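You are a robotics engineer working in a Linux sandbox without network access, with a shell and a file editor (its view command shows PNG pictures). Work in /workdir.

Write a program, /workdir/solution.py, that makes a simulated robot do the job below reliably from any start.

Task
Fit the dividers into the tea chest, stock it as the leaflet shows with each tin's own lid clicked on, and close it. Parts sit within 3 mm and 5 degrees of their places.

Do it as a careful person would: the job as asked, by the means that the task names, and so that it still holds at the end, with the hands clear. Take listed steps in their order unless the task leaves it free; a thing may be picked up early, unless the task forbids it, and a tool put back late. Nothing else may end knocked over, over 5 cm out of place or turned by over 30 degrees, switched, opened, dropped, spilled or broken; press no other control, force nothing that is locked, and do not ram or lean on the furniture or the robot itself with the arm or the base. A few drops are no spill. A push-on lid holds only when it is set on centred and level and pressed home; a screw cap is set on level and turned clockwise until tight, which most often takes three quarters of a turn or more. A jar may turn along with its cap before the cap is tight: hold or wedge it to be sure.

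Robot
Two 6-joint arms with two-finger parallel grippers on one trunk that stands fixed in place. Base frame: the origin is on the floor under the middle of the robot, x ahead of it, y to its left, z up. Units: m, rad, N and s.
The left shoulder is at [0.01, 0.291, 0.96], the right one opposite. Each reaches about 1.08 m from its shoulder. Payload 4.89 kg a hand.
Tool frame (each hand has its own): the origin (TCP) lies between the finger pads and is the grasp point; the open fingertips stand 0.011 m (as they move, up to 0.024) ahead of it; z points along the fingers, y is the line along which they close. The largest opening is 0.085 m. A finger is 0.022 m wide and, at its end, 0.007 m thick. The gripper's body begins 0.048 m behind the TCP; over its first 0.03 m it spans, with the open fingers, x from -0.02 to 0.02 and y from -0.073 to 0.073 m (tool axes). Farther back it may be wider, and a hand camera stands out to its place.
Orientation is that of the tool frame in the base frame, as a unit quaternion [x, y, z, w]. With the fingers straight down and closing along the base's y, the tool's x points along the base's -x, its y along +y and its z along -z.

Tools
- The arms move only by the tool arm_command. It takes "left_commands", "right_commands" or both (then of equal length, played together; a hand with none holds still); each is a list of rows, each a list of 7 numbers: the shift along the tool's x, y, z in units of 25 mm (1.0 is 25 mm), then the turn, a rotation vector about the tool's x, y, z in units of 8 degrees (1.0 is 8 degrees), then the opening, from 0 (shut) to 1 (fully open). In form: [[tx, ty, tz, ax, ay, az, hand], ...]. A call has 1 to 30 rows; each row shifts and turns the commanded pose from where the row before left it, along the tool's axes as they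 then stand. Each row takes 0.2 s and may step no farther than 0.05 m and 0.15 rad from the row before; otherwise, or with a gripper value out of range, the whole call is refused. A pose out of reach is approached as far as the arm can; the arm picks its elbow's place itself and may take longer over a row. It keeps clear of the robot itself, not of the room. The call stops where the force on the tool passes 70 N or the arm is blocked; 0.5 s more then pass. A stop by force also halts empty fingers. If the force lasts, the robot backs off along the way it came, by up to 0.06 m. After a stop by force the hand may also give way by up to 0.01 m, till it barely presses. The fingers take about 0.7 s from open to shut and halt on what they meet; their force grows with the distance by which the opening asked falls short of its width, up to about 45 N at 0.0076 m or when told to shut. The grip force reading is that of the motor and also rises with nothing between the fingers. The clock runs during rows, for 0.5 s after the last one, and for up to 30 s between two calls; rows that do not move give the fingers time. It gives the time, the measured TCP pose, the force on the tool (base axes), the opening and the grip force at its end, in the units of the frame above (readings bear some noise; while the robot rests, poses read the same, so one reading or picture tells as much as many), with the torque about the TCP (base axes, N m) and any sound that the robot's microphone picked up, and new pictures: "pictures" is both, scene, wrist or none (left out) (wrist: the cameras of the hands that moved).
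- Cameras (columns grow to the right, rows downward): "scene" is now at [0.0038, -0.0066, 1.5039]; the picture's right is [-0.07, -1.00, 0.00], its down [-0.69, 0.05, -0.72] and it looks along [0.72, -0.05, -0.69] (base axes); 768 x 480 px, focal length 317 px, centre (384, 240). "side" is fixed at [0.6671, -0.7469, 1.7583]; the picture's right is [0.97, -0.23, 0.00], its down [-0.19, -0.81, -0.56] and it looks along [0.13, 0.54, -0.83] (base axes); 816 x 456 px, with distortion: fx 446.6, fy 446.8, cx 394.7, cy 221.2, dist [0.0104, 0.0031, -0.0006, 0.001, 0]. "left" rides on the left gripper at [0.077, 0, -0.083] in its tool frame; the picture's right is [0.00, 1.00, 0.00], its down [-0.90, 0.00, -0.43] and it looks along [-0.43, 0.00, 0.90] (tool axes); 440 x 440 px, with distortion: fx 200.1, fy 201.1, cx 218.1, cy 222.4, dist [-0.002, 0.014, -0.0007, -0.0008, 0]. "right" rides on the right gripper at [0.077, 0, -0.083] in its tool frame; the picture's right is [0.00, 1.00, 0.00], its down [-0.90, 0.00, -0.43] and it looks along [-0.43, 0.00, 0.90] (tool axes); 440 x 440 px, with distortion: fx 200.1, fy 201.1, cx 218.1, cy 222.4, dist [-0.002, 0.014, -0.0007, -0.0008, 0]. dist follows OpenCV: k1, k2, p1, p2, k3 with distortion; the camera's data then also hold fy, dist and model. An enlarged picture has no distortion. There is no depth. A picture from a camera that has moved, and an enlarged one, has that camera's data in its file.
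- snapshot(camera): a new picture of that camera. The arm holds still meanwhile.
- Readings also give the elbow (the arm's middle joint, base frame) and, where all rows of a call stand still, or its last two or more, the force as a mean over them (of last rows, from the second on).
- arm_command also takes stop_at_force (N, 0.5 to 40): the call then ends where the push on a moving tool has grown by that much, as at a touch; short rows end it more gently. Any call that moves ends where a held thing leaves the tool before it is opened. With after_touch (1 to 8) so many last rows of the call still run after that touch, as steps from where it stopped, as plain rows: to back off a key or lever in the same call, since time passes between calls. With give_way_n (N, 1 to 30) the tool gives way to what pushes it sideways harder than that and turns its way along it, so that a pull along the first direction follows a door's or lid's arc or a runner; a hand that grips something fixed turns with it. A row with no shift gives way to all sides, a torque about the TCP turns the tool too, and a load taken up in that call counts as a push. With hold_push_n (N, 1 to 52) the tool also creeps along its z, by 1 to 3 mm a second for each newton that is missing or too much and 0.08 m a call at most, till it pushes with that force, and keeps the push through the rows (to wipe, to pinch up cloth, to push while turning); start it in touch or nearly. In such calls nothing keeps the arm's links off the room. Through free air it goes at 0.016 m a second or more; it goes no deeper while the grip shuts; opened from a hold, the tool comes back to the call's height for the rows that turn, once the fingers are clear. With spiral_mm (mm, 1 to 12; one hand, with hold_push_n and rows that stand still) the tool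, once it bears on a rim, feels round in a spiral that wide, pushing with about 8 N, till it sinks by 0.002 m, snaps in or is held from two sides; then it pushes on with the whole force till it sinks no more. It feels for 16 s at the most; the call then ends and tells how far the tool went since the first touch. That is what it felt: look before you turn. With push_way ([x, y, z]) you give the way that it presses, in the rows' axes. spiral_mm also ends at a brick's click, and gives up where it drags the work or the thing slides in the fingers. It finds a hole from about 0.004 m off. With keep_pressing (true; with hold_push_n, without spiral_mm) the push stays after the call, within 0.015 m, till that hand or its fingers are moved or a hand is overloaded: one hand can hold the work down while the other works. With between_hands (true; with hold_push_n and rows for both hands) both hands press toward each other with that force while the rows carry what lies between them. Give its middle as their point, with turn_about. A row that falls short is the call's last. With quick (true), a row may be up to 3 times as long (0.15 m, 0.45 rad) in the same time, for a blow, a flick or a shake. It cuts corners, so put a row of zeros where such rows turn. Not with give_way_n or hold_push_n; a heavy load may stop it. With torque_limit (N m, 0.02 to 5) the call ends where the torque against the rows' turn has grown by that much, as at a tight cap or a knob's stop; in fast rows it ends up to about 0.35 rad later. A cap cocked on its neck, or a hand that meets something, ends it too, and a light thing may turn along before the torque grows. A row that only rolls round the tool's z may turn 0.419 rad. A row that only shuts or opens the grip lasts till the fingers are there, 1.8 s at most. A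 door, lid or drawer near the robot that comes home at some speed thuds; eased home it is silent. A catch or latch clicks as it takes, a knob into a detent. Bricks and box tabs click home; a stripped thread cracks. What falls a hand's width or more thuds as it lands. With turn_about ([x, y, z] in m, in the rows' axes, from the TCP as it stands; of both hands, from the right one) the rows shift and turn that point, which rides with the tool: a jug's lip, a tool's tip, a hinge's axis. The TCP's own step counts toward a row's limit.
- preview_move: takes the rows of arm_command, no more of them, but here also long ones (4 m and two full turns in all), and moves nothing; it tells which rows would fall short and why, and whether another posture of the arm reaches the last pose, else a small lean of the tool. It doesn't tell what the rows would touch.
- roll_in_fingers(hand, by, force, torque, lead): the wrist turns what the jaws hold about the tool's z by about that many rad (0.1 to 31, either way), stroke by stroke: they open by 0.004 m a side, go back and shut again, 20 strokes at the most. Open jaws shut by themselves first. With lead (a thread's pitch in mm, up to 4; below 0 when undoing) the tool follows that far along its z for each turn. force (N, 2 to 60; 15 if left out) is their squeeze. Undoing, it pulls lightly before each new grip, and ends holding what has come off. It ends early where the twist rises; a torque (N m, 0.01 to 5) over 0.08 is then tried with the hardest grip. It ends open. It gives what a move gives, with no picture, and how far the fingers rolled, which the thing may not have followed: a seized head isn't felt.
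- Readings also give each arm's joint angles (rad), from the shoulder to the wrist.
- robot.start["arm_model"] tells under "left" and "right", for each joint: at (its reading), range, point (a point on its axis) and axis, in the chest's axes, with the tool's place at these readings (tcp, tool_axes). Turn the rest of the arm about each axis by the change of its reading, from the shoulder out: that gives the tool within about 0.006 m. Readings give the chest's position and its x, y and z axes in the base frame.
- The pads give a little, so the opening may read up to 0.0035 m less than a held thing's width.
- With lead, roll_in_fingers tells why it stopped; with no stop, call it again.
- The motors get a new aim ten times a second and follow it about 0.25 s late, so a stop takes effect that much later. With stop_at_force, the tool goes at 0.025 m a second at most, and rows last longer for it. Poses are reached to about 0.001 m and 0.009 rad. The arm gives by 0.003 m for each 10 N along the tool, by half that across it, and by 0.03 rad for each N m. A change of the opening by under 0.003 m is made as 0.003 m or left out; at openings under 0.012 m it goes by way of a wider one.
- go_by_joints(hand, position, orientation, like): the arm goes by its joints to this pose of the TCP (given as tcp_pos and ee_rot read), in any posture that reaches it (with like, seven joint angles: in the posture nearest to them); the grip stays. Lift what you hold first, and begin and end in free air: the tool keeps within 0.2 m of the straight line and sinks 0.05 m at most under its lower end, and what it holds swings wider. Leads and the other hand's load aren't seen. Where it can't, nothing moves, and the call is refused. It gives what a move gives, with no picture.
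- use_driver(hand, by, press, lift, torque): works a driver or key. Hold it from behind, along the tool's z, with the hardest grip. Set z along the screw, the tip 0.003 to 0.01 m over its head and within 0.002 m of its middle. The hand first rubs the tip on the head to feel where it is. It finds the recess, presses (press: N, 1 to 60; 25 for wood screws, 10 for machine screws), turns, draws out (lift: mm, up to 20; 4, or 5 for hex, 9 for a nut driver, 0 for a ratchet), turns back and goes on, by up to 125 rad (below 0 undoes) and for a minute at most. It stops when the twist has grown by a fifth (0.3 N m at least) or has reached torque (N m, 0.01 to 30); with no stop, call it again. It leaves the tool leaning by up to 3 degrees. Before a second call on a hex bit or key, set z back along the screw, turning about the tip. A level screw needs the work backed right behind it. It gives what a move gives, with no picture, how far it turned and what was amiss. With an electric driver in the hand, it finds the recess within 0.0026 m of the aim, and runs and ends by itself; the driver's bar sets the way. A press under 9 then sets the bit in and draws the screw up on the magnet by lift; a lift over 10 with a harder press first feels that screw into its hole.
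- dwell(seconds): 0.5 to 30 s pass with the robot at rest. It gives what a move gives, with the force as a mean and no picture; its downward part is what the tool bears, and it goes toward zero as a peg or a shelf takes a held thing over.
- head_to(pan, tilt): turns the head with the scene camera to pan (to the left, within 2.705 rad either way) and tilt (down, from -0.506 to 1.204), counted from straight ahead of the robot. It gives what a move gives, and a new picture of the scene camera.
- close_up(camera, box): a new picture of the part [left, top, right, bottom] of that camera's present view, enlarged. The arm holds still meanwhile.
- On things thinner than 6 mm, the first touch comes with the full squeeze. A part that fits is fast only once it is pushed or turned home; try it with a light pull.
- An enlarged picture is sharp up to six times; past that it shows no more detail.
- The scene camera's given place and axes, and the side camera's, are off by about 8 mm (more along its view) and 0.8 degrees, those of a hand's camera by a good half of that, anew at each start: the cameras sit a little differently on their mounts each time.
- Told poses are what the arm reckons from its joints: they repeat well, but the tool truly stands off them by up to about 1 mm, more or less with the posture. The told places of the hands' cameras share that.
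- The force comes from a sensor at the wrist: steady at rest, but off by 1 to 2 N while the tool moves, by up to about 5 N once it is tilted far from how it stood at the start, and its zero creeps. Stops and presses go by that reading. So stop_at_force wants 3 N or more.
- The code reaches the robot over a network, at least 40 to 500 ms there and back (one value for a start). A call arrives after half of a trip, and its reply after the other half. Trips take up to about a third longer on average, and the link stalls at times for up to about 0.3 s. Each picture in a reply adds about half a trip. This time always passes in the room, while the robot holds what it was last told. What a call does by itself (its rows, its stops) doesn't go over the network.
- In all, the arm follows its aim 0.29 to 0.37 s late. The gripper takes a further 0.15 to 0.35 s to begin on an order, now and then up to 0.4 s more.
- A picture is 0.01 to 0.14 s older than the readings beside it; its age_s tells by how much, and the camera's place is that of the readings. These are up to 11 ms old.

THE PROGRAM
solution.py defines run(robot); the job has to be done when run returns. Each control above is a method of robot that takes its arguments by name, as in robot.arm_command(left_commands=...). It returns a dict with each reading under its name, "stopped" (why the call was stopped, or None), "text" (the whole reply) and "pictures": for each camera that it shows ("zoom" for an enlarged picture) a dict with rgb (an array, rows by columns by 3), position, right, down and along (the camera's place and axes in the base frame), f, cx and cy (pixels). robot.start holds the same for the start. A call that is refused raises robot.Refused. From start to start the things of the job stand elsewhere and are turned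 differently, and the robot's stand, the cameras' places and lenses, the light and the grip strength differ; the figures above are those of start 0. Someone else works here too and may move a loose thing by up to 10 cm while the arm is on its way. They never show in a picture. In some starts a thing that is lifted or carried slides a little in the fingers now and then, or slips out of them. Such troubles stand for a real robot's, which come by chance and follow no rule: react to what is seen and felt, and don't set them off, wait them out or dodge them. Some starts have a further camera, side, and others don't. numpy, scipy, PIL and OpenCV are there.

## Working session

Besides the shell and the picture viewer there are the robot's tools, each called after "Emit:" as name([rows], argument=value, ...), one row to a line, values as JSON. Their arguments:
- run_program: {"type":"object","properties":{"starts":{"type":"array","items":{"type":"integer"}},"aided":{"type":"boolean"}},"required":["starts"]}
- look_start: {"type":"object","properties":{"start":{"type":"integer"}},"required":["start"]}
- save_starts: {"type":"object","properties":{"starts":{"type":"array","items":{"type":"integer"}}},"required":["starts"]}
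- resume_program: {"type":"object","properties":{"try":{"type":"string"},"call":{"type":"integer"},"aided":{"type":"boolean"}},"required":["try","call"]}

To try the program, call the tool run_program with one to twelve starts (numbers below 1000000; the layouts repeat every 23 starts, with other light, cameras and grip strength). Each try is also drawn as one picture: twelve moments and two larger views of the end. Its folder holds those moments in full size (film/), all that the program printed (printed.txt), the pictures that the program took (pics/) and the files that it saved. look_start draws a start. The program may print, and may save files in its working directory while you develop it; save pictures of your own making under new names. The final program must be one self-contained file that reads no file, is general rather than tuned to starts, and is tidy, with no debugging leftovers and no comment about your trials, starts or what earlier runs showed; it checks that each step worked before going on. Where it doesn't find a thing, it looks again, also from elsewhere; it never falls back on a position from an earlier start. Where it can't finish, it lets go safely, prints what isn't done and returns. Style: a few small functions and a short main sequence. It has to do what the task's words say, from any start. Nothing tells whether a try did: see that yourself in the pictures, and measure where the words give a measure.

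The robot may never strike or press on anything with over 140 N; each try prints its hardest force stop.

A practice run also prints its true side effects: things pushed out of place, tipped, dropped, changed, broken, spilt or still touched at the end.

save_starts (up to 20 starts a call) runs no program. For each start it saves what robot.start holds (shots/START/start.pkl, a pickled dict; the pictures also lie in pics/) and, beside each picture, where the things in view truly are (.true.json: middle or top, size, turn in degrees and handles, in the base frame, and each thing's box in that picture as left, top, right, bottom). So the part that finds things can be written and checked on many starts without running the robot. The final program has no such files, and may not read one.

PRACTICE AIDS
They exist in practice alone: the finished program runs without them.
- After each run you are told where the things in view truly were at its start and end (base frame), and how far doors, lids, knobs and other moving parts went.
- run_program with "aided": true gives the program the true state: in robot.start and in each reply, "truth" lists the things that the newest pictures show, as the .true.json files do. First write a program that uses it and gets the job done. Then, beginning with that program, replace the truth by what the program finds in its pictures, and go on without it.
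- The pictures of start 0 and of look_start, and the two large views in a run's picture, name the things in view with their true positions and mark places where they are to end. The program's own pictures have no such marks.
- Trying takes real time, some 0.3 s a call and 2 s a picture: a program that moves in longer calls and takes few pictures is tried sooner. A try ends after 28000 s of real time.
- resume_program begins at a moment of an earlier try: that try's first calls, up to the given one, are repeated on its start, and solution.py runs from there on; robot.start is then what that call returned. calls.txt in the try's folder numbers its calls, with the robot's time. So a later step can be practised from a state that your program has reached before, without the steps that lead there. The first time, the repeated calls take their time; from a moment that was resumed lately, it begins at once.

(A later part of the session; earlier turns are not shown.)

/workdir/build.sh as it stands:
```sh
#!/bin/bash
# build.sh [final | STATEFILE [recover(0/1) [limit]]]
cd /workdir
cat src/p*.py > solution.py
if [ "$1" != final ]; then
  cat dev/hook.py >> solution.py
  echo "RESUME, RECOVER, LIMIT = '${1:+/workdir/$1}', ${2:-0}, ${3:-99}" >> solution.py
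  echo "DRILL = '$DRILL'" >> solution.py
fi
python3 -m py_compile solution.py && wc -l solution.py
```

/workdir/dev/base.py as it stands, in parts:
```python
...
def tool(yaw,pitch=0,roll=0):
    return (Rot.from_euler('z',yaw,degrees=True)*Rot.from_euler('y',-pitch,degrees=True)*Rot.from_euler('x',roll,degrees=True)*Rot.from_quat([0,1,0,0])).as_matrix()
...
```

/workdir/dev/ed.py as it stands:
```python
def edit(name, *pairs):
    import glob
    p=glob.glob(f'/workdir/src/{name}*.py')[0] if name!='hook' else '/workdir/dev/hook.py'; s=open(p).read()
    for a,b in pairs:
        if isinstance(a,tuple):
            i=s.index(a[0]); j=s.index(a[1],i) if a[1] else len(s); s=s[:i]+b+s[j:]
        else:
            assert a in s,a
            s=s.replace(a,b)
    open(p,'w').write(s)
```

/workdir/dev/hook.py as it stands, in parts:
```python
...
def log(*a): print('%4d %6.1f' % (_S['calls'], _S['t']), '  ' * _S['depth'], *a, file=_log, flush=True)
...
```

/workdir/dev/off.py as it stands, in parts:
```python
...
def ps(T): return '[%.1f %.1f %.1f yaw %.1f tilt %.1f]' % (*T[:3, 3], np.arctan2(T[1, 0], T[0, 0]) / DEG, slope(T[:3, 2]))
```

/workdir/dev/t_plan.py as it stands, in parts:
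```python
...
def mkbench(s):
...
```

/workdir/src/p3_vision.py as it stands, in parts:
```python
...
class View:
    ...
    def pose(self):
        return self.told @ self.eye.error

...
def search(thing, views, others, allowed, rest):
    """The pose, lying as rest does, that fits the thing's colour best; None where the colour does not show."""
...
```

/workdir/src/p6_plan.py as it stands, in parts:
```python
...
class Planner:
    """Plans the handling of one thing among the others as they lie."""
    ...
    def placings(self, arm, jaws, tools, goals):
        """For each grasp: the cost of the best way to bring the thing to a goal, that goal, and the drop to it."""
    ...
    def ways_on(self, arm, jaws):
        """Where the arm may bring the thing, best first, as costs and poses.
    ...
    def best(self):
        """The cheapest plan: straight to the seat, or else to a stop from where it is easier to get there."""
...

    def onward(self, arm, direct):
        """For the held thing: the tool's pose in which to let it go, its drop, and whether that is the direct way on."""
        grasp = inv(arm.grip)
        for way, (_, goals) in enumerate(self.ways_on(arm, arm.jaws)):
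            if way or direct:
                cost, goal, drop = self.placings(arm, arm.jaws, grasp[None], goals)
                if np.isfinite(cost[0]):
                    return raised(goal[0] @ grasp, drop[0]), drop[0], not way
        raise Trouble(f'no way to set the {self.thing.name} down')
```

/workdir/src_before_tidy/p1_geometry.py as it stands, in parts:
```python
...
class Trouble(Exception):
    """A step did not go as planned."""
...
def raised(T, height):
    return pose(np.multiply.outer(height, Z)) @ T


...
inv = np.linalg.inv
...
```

View /workdir/runs/027_start105/film.png

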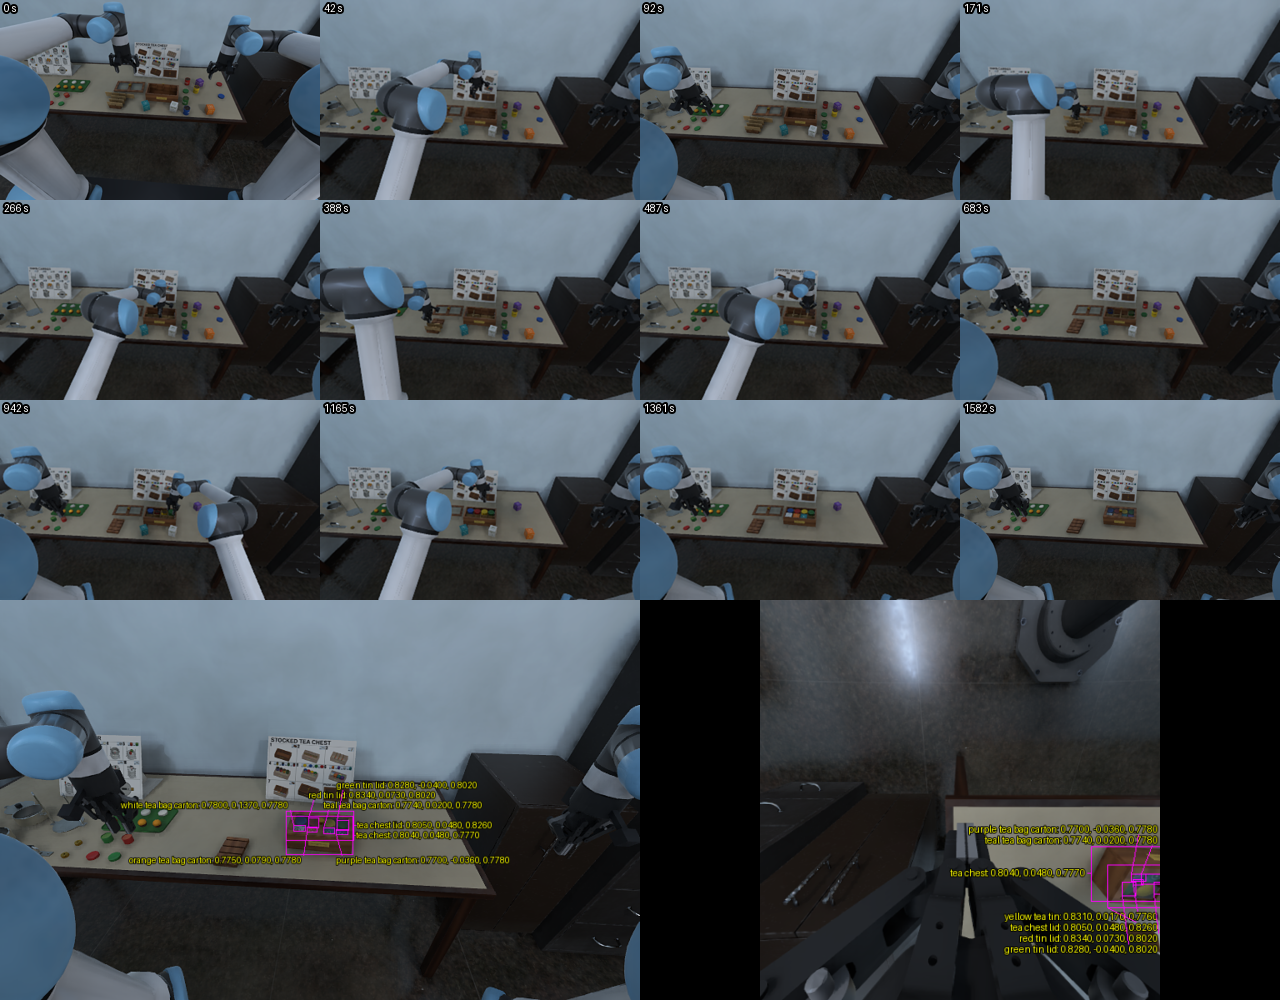

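```bash
cd /workdir; W=200 dev/lg 027_start105 50 110 | head -90
```

```text
50 survey -> []
50 take long divider[760.0 379.2 28.0 y-94.2]
50 best -> left cost 1.7 t0 open 20 F
53 see [25] rack [707.2 383.3 0.0 y-94.3] moved 1.9 0.1 fill 0.48 edges 0.76 
53 see [25] long divider [758.1 379.5 28.0 y-94.3] moved 0.1 0.0 fill 0.94 edges 0.74 
53 best -> left cost 1.3 t0 open 20 F
55 feel -> short 0.7 err [-0.3 -0.2 -0.6] 0.29 F [-0.5, -0.1, 0.0] twist -0.01
56 take -> opening 4.1 force 18.7 grip [-0.1 0.0 21.3 y180.0 t180.0]
56 set_down long divider
56 onward -> tool [800.7 41.7 51.3 y86.4] drop 0.0 F
58 see [26] tea chest [801.1 42.0 37.0 y-93.5] moved 0.5 0.0 fill 0.98 edges 0.71 
59 see [27] long divider [800.0 42.0 111.0 y86.4 t0.1] moved 0.0 0.0 fill 0.82 edges 0.77 
59 grip change [-0.4 0.5 -0.2] turn -0.0 slid 0.8
59 onward -> tool [801.6 41.5 51.1 y86.5] drop 0.0 F
60 hover -> F [-0.1, 0.2, -0.6] twist 0.02
61 STOP r21 touch [0.3, -1.2, 1.1] [-0.2, 0.0, -0.8]
61 feel -> short 4.1 err [1. 1.4 3.7] 0.46 F [0.3, -1.2, 1.1] twist 0.07
62 onward TROUBLE no way to set the long divider down
62 hover TROUBLE no way to set the long divider down
62 set_down TROUBLE no way to set the long divider down
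62 find_again long divider cpu 65 pics 30
62 free_hands 
62 set_down long divider
62 onward TROUBLE no way to set the long divider down
62 hover TROUBLE no way to set the long divider down
62 set_down TROUBLE no way to set the long divider down
63 STOP r11 touch [0.4, -0.6, 0.6] [-0.6, 0.1, -0.2]
63 feel -> short 65.4 err [ 0.6 -0.1 65.4] 0.26 F [0.4, -0.6, 0.6] twist 0.05
66 survey 
67 survey -> ['long divider']
67 seek long divider(array([802.4, 44. , 87.7]),)
73 see [29, 30, 31] long divider [799.0 35.0 64.0 y-93.5 t17.8] moved 1.6 2.7 fill 0.83 edges 0.60 
73 see [29, 30, 31] long divider [798.9 34.9 64.2 y-93.5 t17.8] moved 1.7 2.8 fill 0.83 edges 0.60 
73 see [29, 30, 31] long divider [800.9 32.8 55.8 y-93.2 t160.3] moved 2.4 5.4 fill 0.63 edges 0.34 
73 see [29, 30, 31] long divider [794.3 33.0 66.0 y-93.5 t157.1] moved 13.3 3.2 fill 0.39 edges 0.41 
73 see [29, 30, 31] long divider [798.9 39.3 40.0 y-94.1 t1.1] moved 10.6 1.2 fill 0.46 edges 0.35 
73 see [29, 30, 31] long divider [799.0 39.7 40.8 y-94.2 t0.7] moved 11.3 0.9 fill 0.48 edges 0.36 
73 mark_votes -> [1.43, 0.0]
73 seek -> [798.9 34.9 64.2 y-93.5 t17.8]
73 take long divider[798.9 34.9 64.2 y-93.5 t17.8]
73 best -> left cost 1.9 t18 open 20 F
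76 see [32] long divider [800.2 35.1 64.2 y-93.3 t17.8] moved 1.3 0.1 fill 0.93 edges 0.72 
76 best -> left cost 1.8 t18 open 20 F
78 feel -> short 0.8 err [ 0.1 0.4 -0.7] 0.40 F [-0.1, -2.0, 1.4] twist -0.34
79 take -> opening 4.1 force 18.8 grip [0.6 0.0 24.0 y180.0 t180.0]
79 set_down long divider
79 onward -> tool [801.2 42.7 54.0 y86.5] drop 0.0 F
81 see [33] tea chest [801.6 45.8 37.0 y-93.6] moved 3.8 0.0 fill 0.97 edges 0.71 
82 see [34] long divider [800.7 42.8 110.9 y86.3 t0.3] moved 0.2 0.1 fill 0.81 edges 0.73 
82 grip change [ 0.1 0.5 -0.1] turn 0.0 slid 0.6
82 onward -> tool [802.2 46.5 53.9 y86.4] drop 0.0 F
83 hover -> F [0.2, -0.6, 0.2] twist -0.08
84 feel -> short 1.0 err [-0.2 0.6 -0.8] 0.29 F [0.2, -0.9, -1.2] twist -0.13
85 STOP r22 touch [0.6, 0.1, 1.6] [-0.2, 0.2, 0.3]
85 feel -> short 3.5 err [0.2 0.6 3.4] 0.14 F [0.6, 0.1, 1.6] twist 0.00
89 see [35] tea chest [801.3 48.0 37.0 y-93.6] moved 2.3 0.0 fill 0.89 edges 0.68 
91 see [36, 37] tea chest [801.3 47.9 37.0 y-93.6] moved 2.1 0.0 fill 0.84 edges 0.65 
91 see [36, 37] tea chest [801.3 47.9 37.0 y86.4] moved 6.8 0.4 fill 0.84 edges 0.65 
91 see [36, 37] tea chest [801.3 47.9 37.0 y86.4] moved 6.8 0.4 fill 0.84 edges 0.65 
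91 see [36, 37] tea chest [801.3 47.9 37.0 y86.4] moved 6.8 0.3 fill 0.84 edges 0.64 
91 see [36, 37] tea chest [801.3 47.9 37.0 y86.4] moved 6.8 0.3 fill 0.84 edges 0.64 
94 see [39] tea chest [801.4 47.7 37.0 y-93.7] moved 0.3 0.1 fill 0.91 edges 0.64 
96 see [40, 41] tea chest [801.4 47.6 37.0 y-93.7] moved 0.4 0.1 fill 0.84 edges 0.66 
96 see [40, 41] tea chest [801.4 47.6 37.0 y-93.7] moved 7.4 2.1 fill 0.84 edges 0.66 
96 see [40, 41] tea chest [801.4 47.6 37.0 y-93.7] moved 7.4 2.1 fill 0.84 edges 0.67 
96 see [40, 41] tea chest [801.4 47.6 37.0 y-93.7] moved 6.8 0.3 fill 0.84 edges 0.67 
96 see [40, 41] tea chest [801.4 47.6 37.0 y-93.7] moved 6.8 0.3 fill 0.84 edges 0.66 
97 see [38, 42] long divider [801.4 47.5 30.3 y86.2 t0.3] moved 1.8 0.4 fill 0.84 edges 0.84 
97 remedy -> long divider off [0.3 0.1 0.7] proud 1.1 turn 0.3 ok 
97 fit short divider 1 cpu 96 pics 45
97 survey 
99 survey -> []
99 take short divider 1[726.1 381.9 28.0 y-94.2]
99 best -> left cost 4.6 t0 open 20 F
102 see [44] rack [707.0 383.1 0.0 y-94.4] moved 2.1 0.2 fill 0.64 edges 0.83 
102 see [44] short divider 1 [724.0 382.0 28.0 y-94.4] moved 0.2 0.1 fill 0.98 edges 0.82 
102 best -> left cost 4.5 t0 open 20 F
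104 feel -> short 0.6 err [ 0.4 -0.3 -0.3] 0.26 F [-0.1, -0.2, 0.9] twist -0.04
105 take -> opening 4.1 force 18.0 grip [28.7 0.0 21.7 y180.0 t180.0]
105 set_down short divider 1
105 onward -> tool [833.8 103.7 51.7 y-3.7] drop 0.0 F
107 see [45] tea chest [801.0 47.7 37.0 y-93.7] moved 0.4 0.1 fill 0.94 edges 0.63 
109 see [46, 47] tea chest [801.0 47.6 37.0 y-93.6] moved 0.5 0.1 fill 0.84 edges 0.61 
109 see [46, 47] tea chest [801.0 47.6 37.0 y-93.6] moved 4.0 0.4 fill 0.84 edges 0.60 
109 see [46, 47] tea chest [801.0 47.6 37.0 y-93.6] moved 3.9 0.4 fill 0.84 edges 0.59 
109 see [46, 47] tea chest [801.0 47.6 37.0 y86.3] moved 3.9 0.4 fill 0.84 edges 0.59 
109 see [46, 47] tea chest [801.0 47.6 37.0 y86.3] moved 3.9 0.4 fill 0.84 edges 0.59 
110 see [48] short divider 1 [804.7 105.6 110.4 y-3.8 t0.1] moved 0.1 0.0 fill 0.75 edges 0.86 
110 grip change [1.1 0.1 0.3] turn -0.1 slid 1.2
110 onward -> tool [834.5 103.6 51.9 y-3.7 t0.1] drop 0.0 F
```

```bash
cd /workdir; W=200 dev/lg 027_start131 385 440 | head -70
```

```text
385 STOP r10 touch [0.4, -0.3, 1.3] [-0.4, -0.7, 1.5]
385 feel -> short 2.8 err [-0.9 0.1 2.6] 0.16 F [0.4, -0.3, 1.3] twist -0.02
386 heard: snap
388 fit red tin lid cpu 287 pics 156
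390 see [154] tea chest [870.7 218.5 37.0 y-97.9] moved 0.3 0.1 fill 0.68 edges 0.76 
393 see [156] tea chest [870.8 218.4 37.0 y-98.0] moved 0.2 0.1 fill 0.63 edges 0.77 
394 see [155, 157] red tin lid [901.8 243.6 61.4 y21.3 t1.0] moved 1.4 0.5 fill 0.98 edges 0.83 
394 remedy -> red tin lid off [-0.2 0.1 -1.1] proud -0.7 turn 0.9 ok 
394 fit yellow tin lid cpu 288 pics 160
394 survey 
396 survey -> []
396 take yellow tin lid[1045.4 -74.1 5.3 y-75.4]
396 best -> right cost 12.3 t45 open 68 F
399 see [159] yellow tin lid [1044.1 -73.7 5.3 y-67.2] moved 1.4 8.1 fill 0.79 edges 0.62 
401 see [160, 161] yellow tin lid [1044.3 -73.7 5.3 y-88.0] moved 1.1 12.6 fill 0.81 edges 0.58 
401 see [160, 161] yellow tin lid [1044.3 -73.7 5.3 y-52.2] moved 1.1 13.5 fill 0.80 edges 0.57 
401 see [160, 161] yellow tin lid [1044.3 -73.7 5.3 y-52.2] moved 1.2 13.6 fill 0.80 edges 0.57 
401 see [160, 161] yellow tin lid [1044.2 -73.6 5.3 y-129.6] moved 1.5 12.4 fill 0.81 edges 0.56 
401 see [160, 161] yellow tin lid [1044.3 -73.7 5.3 y-154.7] moved 1.5 12.7 fill 0.80 edges 0.57 
401 best -> right cost 11.9 t45 open 68 F
403 feel -> short 0.9 err [ 0.9 -0. -0.3] 0.32 F [-0.6, 0.7, 1.0] twist 0.16
404 take -> opening 51.2 force 20.4 grip [7.8 0.0 19.5 y180.0 t135.0]
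404 set_down yellow tin lid
404 onward -> tool [887.1 183.5 84.6 y22.0 t45.0] drop 2.8 F
406 see [162] tea chest [871.5 218.1 37.0 y-98.1] moved 0.8 0.1 fill 0.50 edges 0.73 
407 see [163] yellow tin lid [895.2 186.1 95.6 y22.1 t0.9] moved 0.1 0.0 fill 0.51 edges 0.77 
407 grip change [-0.7 -0.2 -1.4] turn 0.8 slid 1.8
407 onward -> tool [887.9 183.4 84.3 y21.9 t45.8] drop 4.0 F
408 hover -> F [0.0, 0.1, 1.8] twist 0.20
409 STOP r10 the force on the tool changed by as much as was asked; the comm [0.8, -0.7, 0.6] [-0.4, 0.2, 2.9]
409 feel -> short 8.7 err [-0.2 -0. 8.7] 0.28 F [-0.4, 0.2, 2.9] twist 0.14
414 see [164] tea chest [870.7 218.4 37.0 y-97.9] moved 0.9 0.2 fill 0.62 edges 0.74 
417 see [166] tea chest [870.7 218.5 37.0 y-98.0] moved 0.1 0.1 fill 0.61 edges 0.74 
418 see [165, 167] yellow tin lid [897.3 187.9 74.1 y26.6 t10.9] moved 11.9 11.7 fill 1.00 edges 0.86 
418 find_again yellow tin lid cpu 298 pics 170
418 free_hands 
421 survey 
422 survey -> ['yellow tin lid']
422 seek yellow tin lid(array([897.3, 187.9, 74.1]),)
428 see [169, 170, 171] yellow tin lid [923.5 178.5 51.9 y78.0 t97.0] moved 4.1 13.5 fill 0.54 edges 0.42 
428 see [169, 170, 171] yellow tin lid [931.4 180.2 59.4 y73.8 t77.2] moved 13.6 33.1 fill -0.35 edges 0.24 
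428 see [169, 170, 171] yellow tin lid [924.3 180.9 50.9 y74.7 t96.1] moved 3.1 13.1 fill 0.58 edges 0.28 
428 see [169, 170, 171] yellow tin lid [932.3 179.3 50.6 y73.4 t77.9] moved 10.9 9.0 fill -0.17 edges 0.38 
428 see [169, 170, 171] yellow tin lid [901.6 243.4 60.8 y-98.7 t1.4] moved 2.5 1.5 fill -0.18 edges 0.00 
428 see [169, 170, 171] yellow tin lid [901.3 243.4 61.1 y-98.0 t1.1] moved 2.5 1.1 fill 0.04 edges 0.00 
428 see [169, 170, 171] yellow tin lid [897.1 187.6 73.9 y-100.4 t11.5] moved 11.7 11.8 fill 1.00 edges 0.86 
428 see [169, 170, 171] yellow tin lid [897.1 187.6 73.8 y-100.6 t11.7] moved 11.6 11.9 fill 1.00 edges 0.88 
428 see [169, 170, 171] yellow tin lid [886.1 128.1 61.9 y-96.8 t0.2] moved 1.3 1.2 fill -0.30 edges 0.00 
428 see [169, 170, 171] yellow tin lid [886.3 128.0 61.4 y-97.4 t1.4] moved 1.5 1.5 fill -0.30 edges 0.00 
428 see [169, 170, 171] yellow tin lid [911.1 301.6 61.5 y-99.4 t1.1] moved 1.4 1.8 fill -0.30 edges 0.00 
428 see [169, 170, 171] yellow tin lid [911.1 301.5 61.8 y-100.4 t1.0] moved 1.2 2.6 fill -0.30 edges 0.00 
428 mark_votes -> [0.0, -1.6]
428 seek -> [897.1 187.6 73.8 y-100.6 t11.7]
428 take yellow tin lid[897.1 187.6 73.8 y-100.6 t11.7]
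428 best -> left cost 5.8 t10 open 68 F
431 see [172] yellow tin lid [897.2 187.7 73.8 y-100.2 t11.7] moved 0.2 0.4 fill 1.00 edges 0.86 
431 best -> left cost 5.4 t10 open 68 F
433 feel -> short 0.6 err [ 0. -0.6 0.1] 0.25 F [0.5, 0.3, -0.2] twist -0.03
434 take -> opening 52.0 force 16.4 grip [-2.0 0.0 17.8 y180.0 t175.0]
434 set_down yellow tin lid
434 onward -> tool [894.3 187.0 88.3 y-38.0 t5.0] drop 7.9 F
436 see [173] tea chest [871.1 218.2 37.0 y-97.9] moved 0.5 0.0 fill 0.70 edges 0.77 
437 see [174] yellow tin lid [894.7 185.9 95.0 y-38.2 t4.0] moved 0.2 0.1 fill 1.00 edges 0.77 
437 grip change [-0.1 -1. -0.7] turn -4.0 slid 2.3
437 onward -> tool [896.1 186.9 87.6 y-37.9 t9.0] drop 7.8 F
438 hover -> F [0.6, -1.1, 0.1] twist 0.11
439 feel -> short 0.8 err [-0.5 0.2 0.6] 0.18 F [1.0, -0.5, 1.2] twist 0.08
```

```bash
cd /workdir; sed -n 50,135p runs/026_start105/calls.txt | cut -c1-150; cat dev/stats.py
```

```text
50 143.8 s arm_command
51 144.0 s close_up
52 147.7 s arm_command
53 147.9 s close_up
54 150.9 s arm_command
55 151.1 s close_up
56 154.8 s arm_command
57 155.0 s close_up
58 158.0 s arm_command
59 158.2 s close_up
60 162.9 s arm_command
61 177.1 s head_to
62 177.4 s close_up
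63 177.9 s close_up
64 191.0 s close_up
65 194.4 s arm_command
66 194.6 s close_up
67 197.5 s arm_command
68 197.7 s close_up
69 201.8 s arm_command
70 205.8 s arm_command
71 206.0 s close_up
72 209.1 s arm_command
73 209.2 s close_up
74 212.5 s arm_command
75 217.2 s arm_command
76 217.4 s close_up
77 220.5 s arm_command
78 220.7 s close_up
79 225.8 s arm_command
80 231.6 s arm_command
81 231.8 s close_up
82 234.0 s arm_command
83 234.2 s close_up
84 237.1 s arm_command
85 237.3 s close_up
86 246.7 s arm_command
87 246.9 s close_up
88 247.4 s close_up
89 261.4 s arm_command
90 265.5 s arm_command
91 265.7 s close_up
92 268.1 s arm_command
93 272.2 s arm_command
94 274.5 s arm_command
95 279.9 s arm_command
96 280.1 s close_up
97 280.5 s close_up
98 280.8 s close_up
99 283.8 s close_up
100 285.6 s arm_command
101 290.7 s arm_command
102 295.9 s arm_command
103 298.4 s arm_command
104 299.9 s arm_command
105 302.9 s arm_command
106 303.1 s close_up
107 303.6 s close_up
108 303.9 s close_up
109 307.4 s close_up
110 311.2 s arm_command
111 311.4 s close_up
112 311.9 s close_up
113 312.2 s close_up
114 315.5 s close_up
115 320.5 s arm_command
116 320.7 s close_up
117 331.8 s arm_command
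118 335.7 s arm_command
119 335.9 s close_up
120 338.2 s arm_command
121 342.3 s arm_command
122 344.4 s arm_command
123 349.9 s arm_command
124 350.1 s close_up
125 350.6 s close_up
126 350.9 s close_up
127 354.2 s close_up
128 355.9 s arm_command
129 361.6 s arm_command
130 366.9 s arm_command
131 369.4 s arm_command
132 371.1 s arm_command
133 376.1 s arm_command
134 376.3 s close_up
135 376.8 s close_up
exec(open('/workdir/dev/off.py').read())
import pickle
F={}
for s,views,eyes,things in calibrated():
    for v in views[1:3]+views[5:]:
        im=cv2.GaussianBlur(v.rgb,(0,0),1)/v.eye.table
        for t in things:
            parts={'chest':t.shape.parts,'cover':FRAME}.get(t.shape.kind,t.shape.parts)
            for part in parts:
                p,a=part.faces(3 if t.shape.kind!='chest' else 6); loc=abs(carried(inv(part.pose),p)); 
                inner=((part.half-loc>1.4).sum(1)>=2) if not part.round else ((length(loc[:,:2])<part.half[0]-2.5)|(loc[:,2]<part.half[2]-2))
                eye=(inv(t.pose)@v.pose)[:3,3]; w=(unit(eye-p)*unit(a)).sum(1); W=carried(t.pose,p); uv=v.project(W)
                ok=inner&(w>.3)&v.inside(uv,3)&~v.hidden(W,[o for o in things if o is not t],2)&~np.any([q.hides(eye,p,-.3) for q in t.shape.parts],0)&(W[:,2]>(20 if t.colour=='tan' else 1))
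                if v.eye is not eyes[0]: ok&=((v.project(W)-v.centre)[:,1]/v.f<0.13)
                f=feats(pick(im,uv[ok])); top=p[ok,2]>27.9
                if t.shape is TIN: F.setdefault('tea',[]).append(f[top]); f=f[~top]
                F.setdefault(t.colour,[]).append(f)
        g=grid(np.arange(640,1000,9),np.arange(-430,600,9),[0.]); uv=v.project(g); ok=v.inside(uv,3)&~v.hidden(g,things,4)
        if v.eye is not eyes[0]: ok&=((uv-v.centre)[:,1]/v.f<0.13)
        F.setdefault('table',[]).append(feats(pick(im,uv[ok])))
F={k:np.concatenate(v) for k,v in F.items()}; pickle.dump(F,open('/tmp/F.pkl','wb'))
from scipy.cluster.vq import kmeans2
for k,f in F.items():
    c,l=kmeans2(f*[1,1,.4],4,minit='++',seed=1)
    print(k,len(f))
    for i in np.argsort(-np.bincount(l,minlength=4)): print('    %.2f'%(l==i).mean(),np.median(f[l==i],0),1.48*np.median(abs(f[l==i]-np.median(f[l==i],0)),0))
```

```bash
cd /workdir; grep -n head_to runs/026_start105/calls.txt runs/027_start105/calls.txt; sed -n 1,60p runs/026_start105/calls.txt | awk '{printf "%s:%s:%s ", $1,$2,substr($4,1,1)}'; echo; sed -n 1,60p runs/027_start105/calls.txt | awk '{printf "%s:%s:%s ", $1,$2,substr($4,1,1)}'; echo; ls runs/026_start105/pics | grep -v json | head -60 | tr '\n' ' '; W=200 dev/lg 027_start105 0 50 | head -40
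```

```text
runs/026_start105/calls.txt:3:3 7.1 s head_to
runs/026_start105/calls.txt:61:61 177.1 s head_to
runs/027_start105/calls.txt:3:3 7.1 s head_to
runs/027_start105/calls.txt:33:33 92.1 s head_to
1:2.9:a 2:5.8:a 3:7.1:h 4:7.5:c 5:7.9:c 6:21.7:c 7:27.6:a 8:27.8:c 9:30.7:a 10:30.9:c 11:34.4:a 12:34.6:c 13:37.7:a 14:37.9:c 15:41.4:a 16:41.6:c 17:44.6:a 18:44.9:c 19:50.1:a 20:56.1:a 21:56.3:c 22:59.4:a 23:59.5:c 24:63.2:a 25:63.4:c 26:67.1:a 27:67.3:c 28:70.4:a 29:70.6:c 30:73.7:a 31:73.9:c 32:78.5:a 33:91.2:c 34:105.3:c 35:111.4:a 36:111.6:c 37:114.7:a 38:114.8:c 39:118.5:a 40:118.7:c 41:121.8:a 42:122.0:c 43:125.7:a 44:125.9:c 45:128.9:a 46:129.1:c 47:134.6:a 48:140.5:a 49:140.7:c 50:143.8:a 51:144.0:c 52:147.7:a 53:147.9:c 54:150.9:a 55:151.1:c 56:154.8:a 57:155.0:c 58:158.0:a 59:158.2:c 60:162.9:a 
1:2.9:a 2:5.8:a 3:7.1:h 4:7.5:c 5:7.9:c 6:21.9:c 7:27.8:a 8:28.1:c 9:31.0:a 10:31.2:c 11:34.7:a 12:34.9:c 13:38.0:a 14:38.2:c 15:41.7:a 16:41.9:c 17:44.9:a 18:45.1:c 19:50.4:a 20:56.4:a 21:56.6:c 22:59.7:a 23:59.9:c 24:63.6:a 25:63.8:c 26:67.4:a 27:67.7:c 28:70.7:a 29:70.9:c 30:74.0:a 31:74.2:c 32:78.8:a 33:92.1:h 34:92.4:c 35:92.8:c 36:106.7:c 37:110.2:a 38:110.4:c 39:113.3:a 40:113.5:c 41:117.7:a 42:123.5:a 43:123.7:c 44:125.9:a 45:126.1:c 46:129.0:a 47:129.2:c 48:139.3:a 49:139.5:c 50:140.2:c 51:159.4:a 52:163.6:a 53:163.8:c 54:166.5:a 55:170.6:a 56:172.9:a 57:178.1:a 58:178.4:c 59:178.8:c 60:180.6:a 
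000_left.png 000_right.png 000_scene.png 000_side.png 004_scene.png 005_zoom.png 006_zoom.png 007_zoom.png 011_zoom.png 013_zoom.png 016_zoom.png 018_zoom.png 021_zoom.png 023_zoom.png 028_zoom.png 030_zoom.png 033_zoom.png 035_zoom.png 038_zoom.png 040_zoom.png 043_zoom.png 045_zoom.png 049_zoom.png 051_zoom.png 054_zoom.png 056_zoom.png 059_zoom.png 061_zoom.png 065_zoom.png 068_zoom.png 070_zoom.png 072_zoom.png 075_zoom.png 077_zoom.png 079_scene.png 080_zoom.png 081_zoom.png 082_zoom.png 085_zoom.png 087_zoom.png 091_zoom.png 093_zoom.png 097_zoom.png 099_zoom.png 103_zoom.png 105_zoom.png 107_zoom.png 110_zoom.png 111_zoom.png 115_zoom.png 121_zoom.png 122_zoom.png 123_zoom.png 124_zoom.png 132_zoom.png 133_zoom.png 134_zoom.png 135_zoom.png 137_zoom.png 138_zoom.png 4 survey 
5 survey -> ['yellow tin lid']
32 solve_mounts -> [800.7 41.8 37.0 y-93.6] n 13
32 mark_votes -> [1.0, 0.0]
34 survey 
35 survey -> ['yellow tin lid']
35 seek yellow tin lid()
47 see [20, 21, 22] yellow tin lid [928.9 45.0 5.6 y70.0 t1.2] moved 0.3 8.0 fill 0.97 edges 0.88 
47 see [20, 21, 22] yellow tin lid [928.9 45.0 5.6 y70.1 t1.2] moved 0.3 7.8 fill 0.97 edges 0.88 
47 see [20, 21, 22] yellow tin lid [928.9 45.0 5.6 y-88.7 t1.3] moved 0.3 2.9 fill 0.97 edges 0.87 
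47 see [20, 21, 22] yellow tin lid [928.9 45.0 5.5 y-82.2 t1.3] moved 0.3 4.4 fill 0.97 edges 0.87 
47 see [20, 21, 22] yellow tin lid [928.9 45.0 5.4 y62.4] moved 0.0 7.7 fill 0.97 edges 0.86 
47 mark_votes -> [0.0, -1.64]
47 seek -> [928.9 45.0 5.4 y62.4]
49 fit long divider cpu 46 pics 26
49 survey 
50 survey -> []
50 take long divider[760.0 379.2 28.0 y-94.2]
50 best -> left cost 1.7 t0 open 20 F
```

```bash
cd /workdir; cat > dev/t_div.py <<'EOF'
import glob,re
tot=dict(long=0,short=0); bad=[]
for f in sorted(glob.glob('/workdir/runs/0[12]*/log.txt')):
    if f.split('/')[-2]<'017': continue
    L=open(f).read().splitlines(); cur=None; fin=False
    for i,l in enumerate(L):
        if m:=re.search(r'set_down (long|short) divider',l): cur=m[1]
        elif 'set_down ' in l and 'TROUBLE' not in l: cur=None
        if 'onward ->' in l: fin='final True' in l
        if cur and fin and 'hover ->' in l:
            tot[cur]+=1
            fe=[x for x in L[i+1:i+6] if 'feel ->' in x]
            sh=[float(re.search(r'short (\S+)',x)[1]) for x in fe]
            if len(sh)<2 or sh[0]>2.5 or sh[1]>22: bad.append((f.split('/')[-2],cur,l.split()[0],sh,re.sub(' +',' ',fe[0])[-75:] if fe else ''))
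print(tot)
for b in bad: print(*b)
EOF
python3 dev/t_div.py; ls runs | sed 's/_start.*//' | sort | uniq -c | tail -14 | tr '\n' ' '
```

```text
{'long': 38, 'short': 107}
020_start55 long 49 [1.2, 54.5] 43.9 feel -> short 1.2 err [0.1 0.5 1.1] 0.37 F [1.2, 2.2, 3.0] twist -0.07
020_start56 short 117 [7.6] 8.1 feel -> short 7.6 err [0.2 0.2 7.6] 0.50 F [-0.5, 0.3, 0.0] twist -0.10
020_start56 short 167 [1.8, 45.0] 4.1 feel -> short 1.8 err [0.3 0.1 1.7] 0.39 F [-3.5, 0.8, 3.7] twist -0.20
020_start58 short 466 [10.0] .7 feel -> short 10.0 err [1.4 0.1 9.9] 0.34 F [-0.1, 0.8, 2.2] twist -0.26
020_start61 long 125 [1.1, 49.2] 7.2 feel -> short 1.1 err [ 0.9 -0.1 0.6] 0.30 F [1.1, 3.3, 2.2] twist 0.18
020_start64 short 191 [1.9, 45.2] 5.8 feel -> short 1.9 err [0. 0.4 1.9] 0.56 F [-2.2, -1.3, 2.9] twist -0.05
021_start66 short 94 [3.0]  feel -> short 3.0 err [-0.2 -0.1 3. ] 0.60 F [-2.0, -0.2, 3.5] twist -0.09
022_start75 short 137 [4.3] 383.6 feel -> short 4.3 err [0.3 0.4 4.2] 0.43 F [1.2, 1.7, 5.6] twist 0.11
022_start76 short 168 [1.9, 47.0] .9 feel -> short 1.9 err [-0.2 -1.2 1.5] 0.24 F [0.5, -3.5, 1.9] twist 0.22
025_start82 short 144 [1.4] 66.4 feel -> short 1.4 err [-1. 0.8 0.7] 0.60 F [-0.9, 0.7, 4.1] twist 0.31
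025_start87 short 115 [2.3, 46.8] .8 feel -> short 2.3 err [-0.2 -0.3 2.2] 0.83 F [-0.5, 0.0, 0.9] twist 0.01
025_start87 short 198 [2.6] .9 feel -> short 2.6 err [-0.2 -0.3 2.6] 0.68 F [-2.2, 0.2, 1.4] twist 0.09
025_start87 short 306 [3.1] 2.9 feel -> short 3.1 err [0.2 1. 2.9] 0.42 F [-2.8, -0.8, 3.9] twist -0.37
027_start105 long 60 [4.1] 185.4 feel -> short 4.1 err [1. 1.4 3.7] 0.46 F [0.3, -1.2, 1.1] twist 0.07
      2 014       1 015       6 016       6 017       1 018       8 019      10 020      10 021       6 022       1 023       1 024       8 025      12 026       4 027 
```

```bash
cd /workdir; python3 - <<'EOF'
exec(open('/workdir/dev/ed.py').read())
edit('p6',
(('    def onward(self, arm, direct):',None),'''    def onward(self, arm, direct):
        """For the held thing: the tool's pose in which to let it go, its drop, and whether that is the direct way on.

        Where the table has no room for it, it goes to its seat after all.
        """
        grasp, ways = inv(arm.grip), (goals for _, goals in self.ways_on(arm, arm.jaws))
        first = next(ways)
        for goals in chain([first] if direct else [], ways, [first] if first is self.seats else []):
            cost, goal, drop = self.placings(arm, arm.jaws, grasp[None], goals)
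            if np.isfinite(cost[0]):
                return raised(goal[0] @ grasp, drop[0]), drop[0], goals is first
        raise Trouble(f'no way to set the {self.thing.name} down')


'''))
EOF
tail -c 200 src/p6_plan.py | cat -A | tail -4; git -C /workdir status 2>/dev/null | head -2
cat > dev/t_room.py <<'EOF'
import sys
args=sys.argv[1:]
exec(open('/workdir/dev/t_plan.py').read().split("if 't_plan' in")[0])
for s in map(int,args):
    b,order=mkbench(s); out=[]
    for t in order[:2]:
        p=Planner(b,t).best(); a=p.arm; a.load,a.jaws,a.grip=t,p.jaws,inv(p.grasp); t.host=None
        t.pose=raised(b.chest.pose@t.seat,80)
        P=Planner(b,t); tool,d,direct=P.onward(a,False); g=tool@a.grip
        out.append('%s %s'%(t.name,'SEAT' if direct else ps(g))); a.load=None
        t.pose=b.chest.pose@t.seat
    print(s,out,flush=True)
EOF
time (for g in "0 1 2 3 4 5 6 7 8 9 10 11" "12 13 14 15 16 17 18 19 20 21 22"; do OMP_NUM_THREADS=1 python3 dev/t_room.py $g & done; wait)
```

```text
                return raised(goal[0] @ grasp, drop[0]), drop[0], goals is first$
        raise Trouble(f'no way to set the {self.thing.name} down')$
$
$
0 ['long divider [804.0 474.0 22.0 yaw 0.0 tilt 0.0]', 'short divider 1 [816.0 450.0 22.0 yaw 0.0 tilt 0.0]']
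12 ['long divider [864.0 234.0 22.0 yaw 1.0 tilt 0.0]', 'short divider 1 [816.0 234.0 22.0 yaw 0.0 tilt 0.0]']
1 ['long divider SEAT', 'short divider 1 [732.0 342.0 22.0 yaw 0.0 tilt 0.0]']
13 ['long divider SEAT', 'short divider 1 [732.0 246.0 22.0 yaw 0.0 tilt 0.0]']
2 ['long divider [840.0 234.0 22.0 yaw 0.0 tilt 0.0]', 'short divider 1 [816.0 222.0 22.0 yaw 0.0 tilt 0.0]']
14 ['long divider [720.0 234.0 22.0 yaw 75.0 tilt 0.0]', 'short divider 1 [720.0 294.0 22.0 yaw 30.0 tilt 0.0]']
3 ['long divider [804.0 402.0 22.0 yaw 0.0 tilt 0.0]', 'short divider 1 [792.0 414.0 22.0 yaw 0.0 tilt 0.0]']
15 ['long divider [828.0 282.0 22.0 yaw 0.0 tilt 0.0]', 'short divider 1 [744.0 246.0 22.0 yaw 0.0 tilt 0.0]']
4 ['long divider [816.0 222.0 22.0 yaw 0.0 tilt 0.0]', 'short divider 1 [768.0 486.0 22.0 yaw 0.0 tilt 0.0]']
16 ['long divider [720.0 -114.0 22.0 yaw -75.0 tilt 0.0]', 'short divider 1 [732.0 402.0 22.0 yaw 0.0 tilt 0.0]']
5 ['long divider [804.0 -90.0 22.0 yaw 60.0 tilt 0.0]', 'short divider 1 [708.0 18.0 22.0 yaw -60.0 tilt 0.0]']
17 ['long divider [828.0 450.0 22.0 yaw -75.0 tilt 0.0]', 'short divider 1 [804.0 354.0 22.0 yaw 0.0 tilt 0.0]']
6 ['long divider [804.0 282.0 22.0 yaw -15.0 tilt 0.0]', 'short divider 1 [744.0 306.0 22.0 yaw 0.0 tilt 0.0]']
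18 ['long divider [828.0 294.0 22.0 yaw 0.0 tilt 0.0]', 'short divider 1 [828.0 306.0 22.0 yaw 0.0 tilt 0.0]']
19 ['long divider [828.0 246.0 22.0 yaw 0.0 tilt 0.0]', 'short divider 1 [792.0 222.0 22.0 yaw 0.0 tilt 0.0]']
7 ['long divider [888.0 66.0 22.0 yaw 10.0 tilt 0.0]', 'short divider 1 [732.0 294.0 22.0 yaw 0.0 tilt 0.0]']
20 ['long divider [840.0 330.0 22.0 yaw -15.0 tilt 0.0]', 'short divider 1 [756.0 330.0 22.0 yaw 0.0 tilt 0.0]']
8 ['long divider [828.0 294.0 22.0 yaw 0.0 tilt 0.0]', 'short divider 1 [828.0 294.0 22.0 yaw 0.0 tilt 0.0]']
21 ['long divider [816.0 294.0 22.0 yaw 0.0 tilt 0.0]', 'short divider 1 [828.0 294.0 22.0 yaw 0.0 tilt 0.0]']
9 ['long divider [828.0 258.0 22.0 yaw 0.0 tilt 0.0]', 'short divider 1 [768.0 498.0 22.0 yaw 0.0 tilt 0.0]']
10 ['long divider [804.0 294.0 22.0 yaw -15.0 tilt 0.0]', 'short divider 1 [732.0 294.0 22.0 yaw 0.0 tilt 0.0]']
22 ['long divider [744.0 498.0 22.0 yaw -60.0 tilt 0.0]', 'short divider 1 [732.0 486.0 22.0 yaw 0.0 tilt 0.0]']
11 ['long divider [804.0 -54.0 22.0 yaw 15.0 tilt 0.0]', 'short divider 1 [732.0 210.0 22.0 yaw 15.0 tilt 0.0]']
real	0m23.195s
user	0m42.143s
sys	0m1.365s
```

```bash
cd /workdir; ./build.sh
```

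```text
2027 solution.py
```

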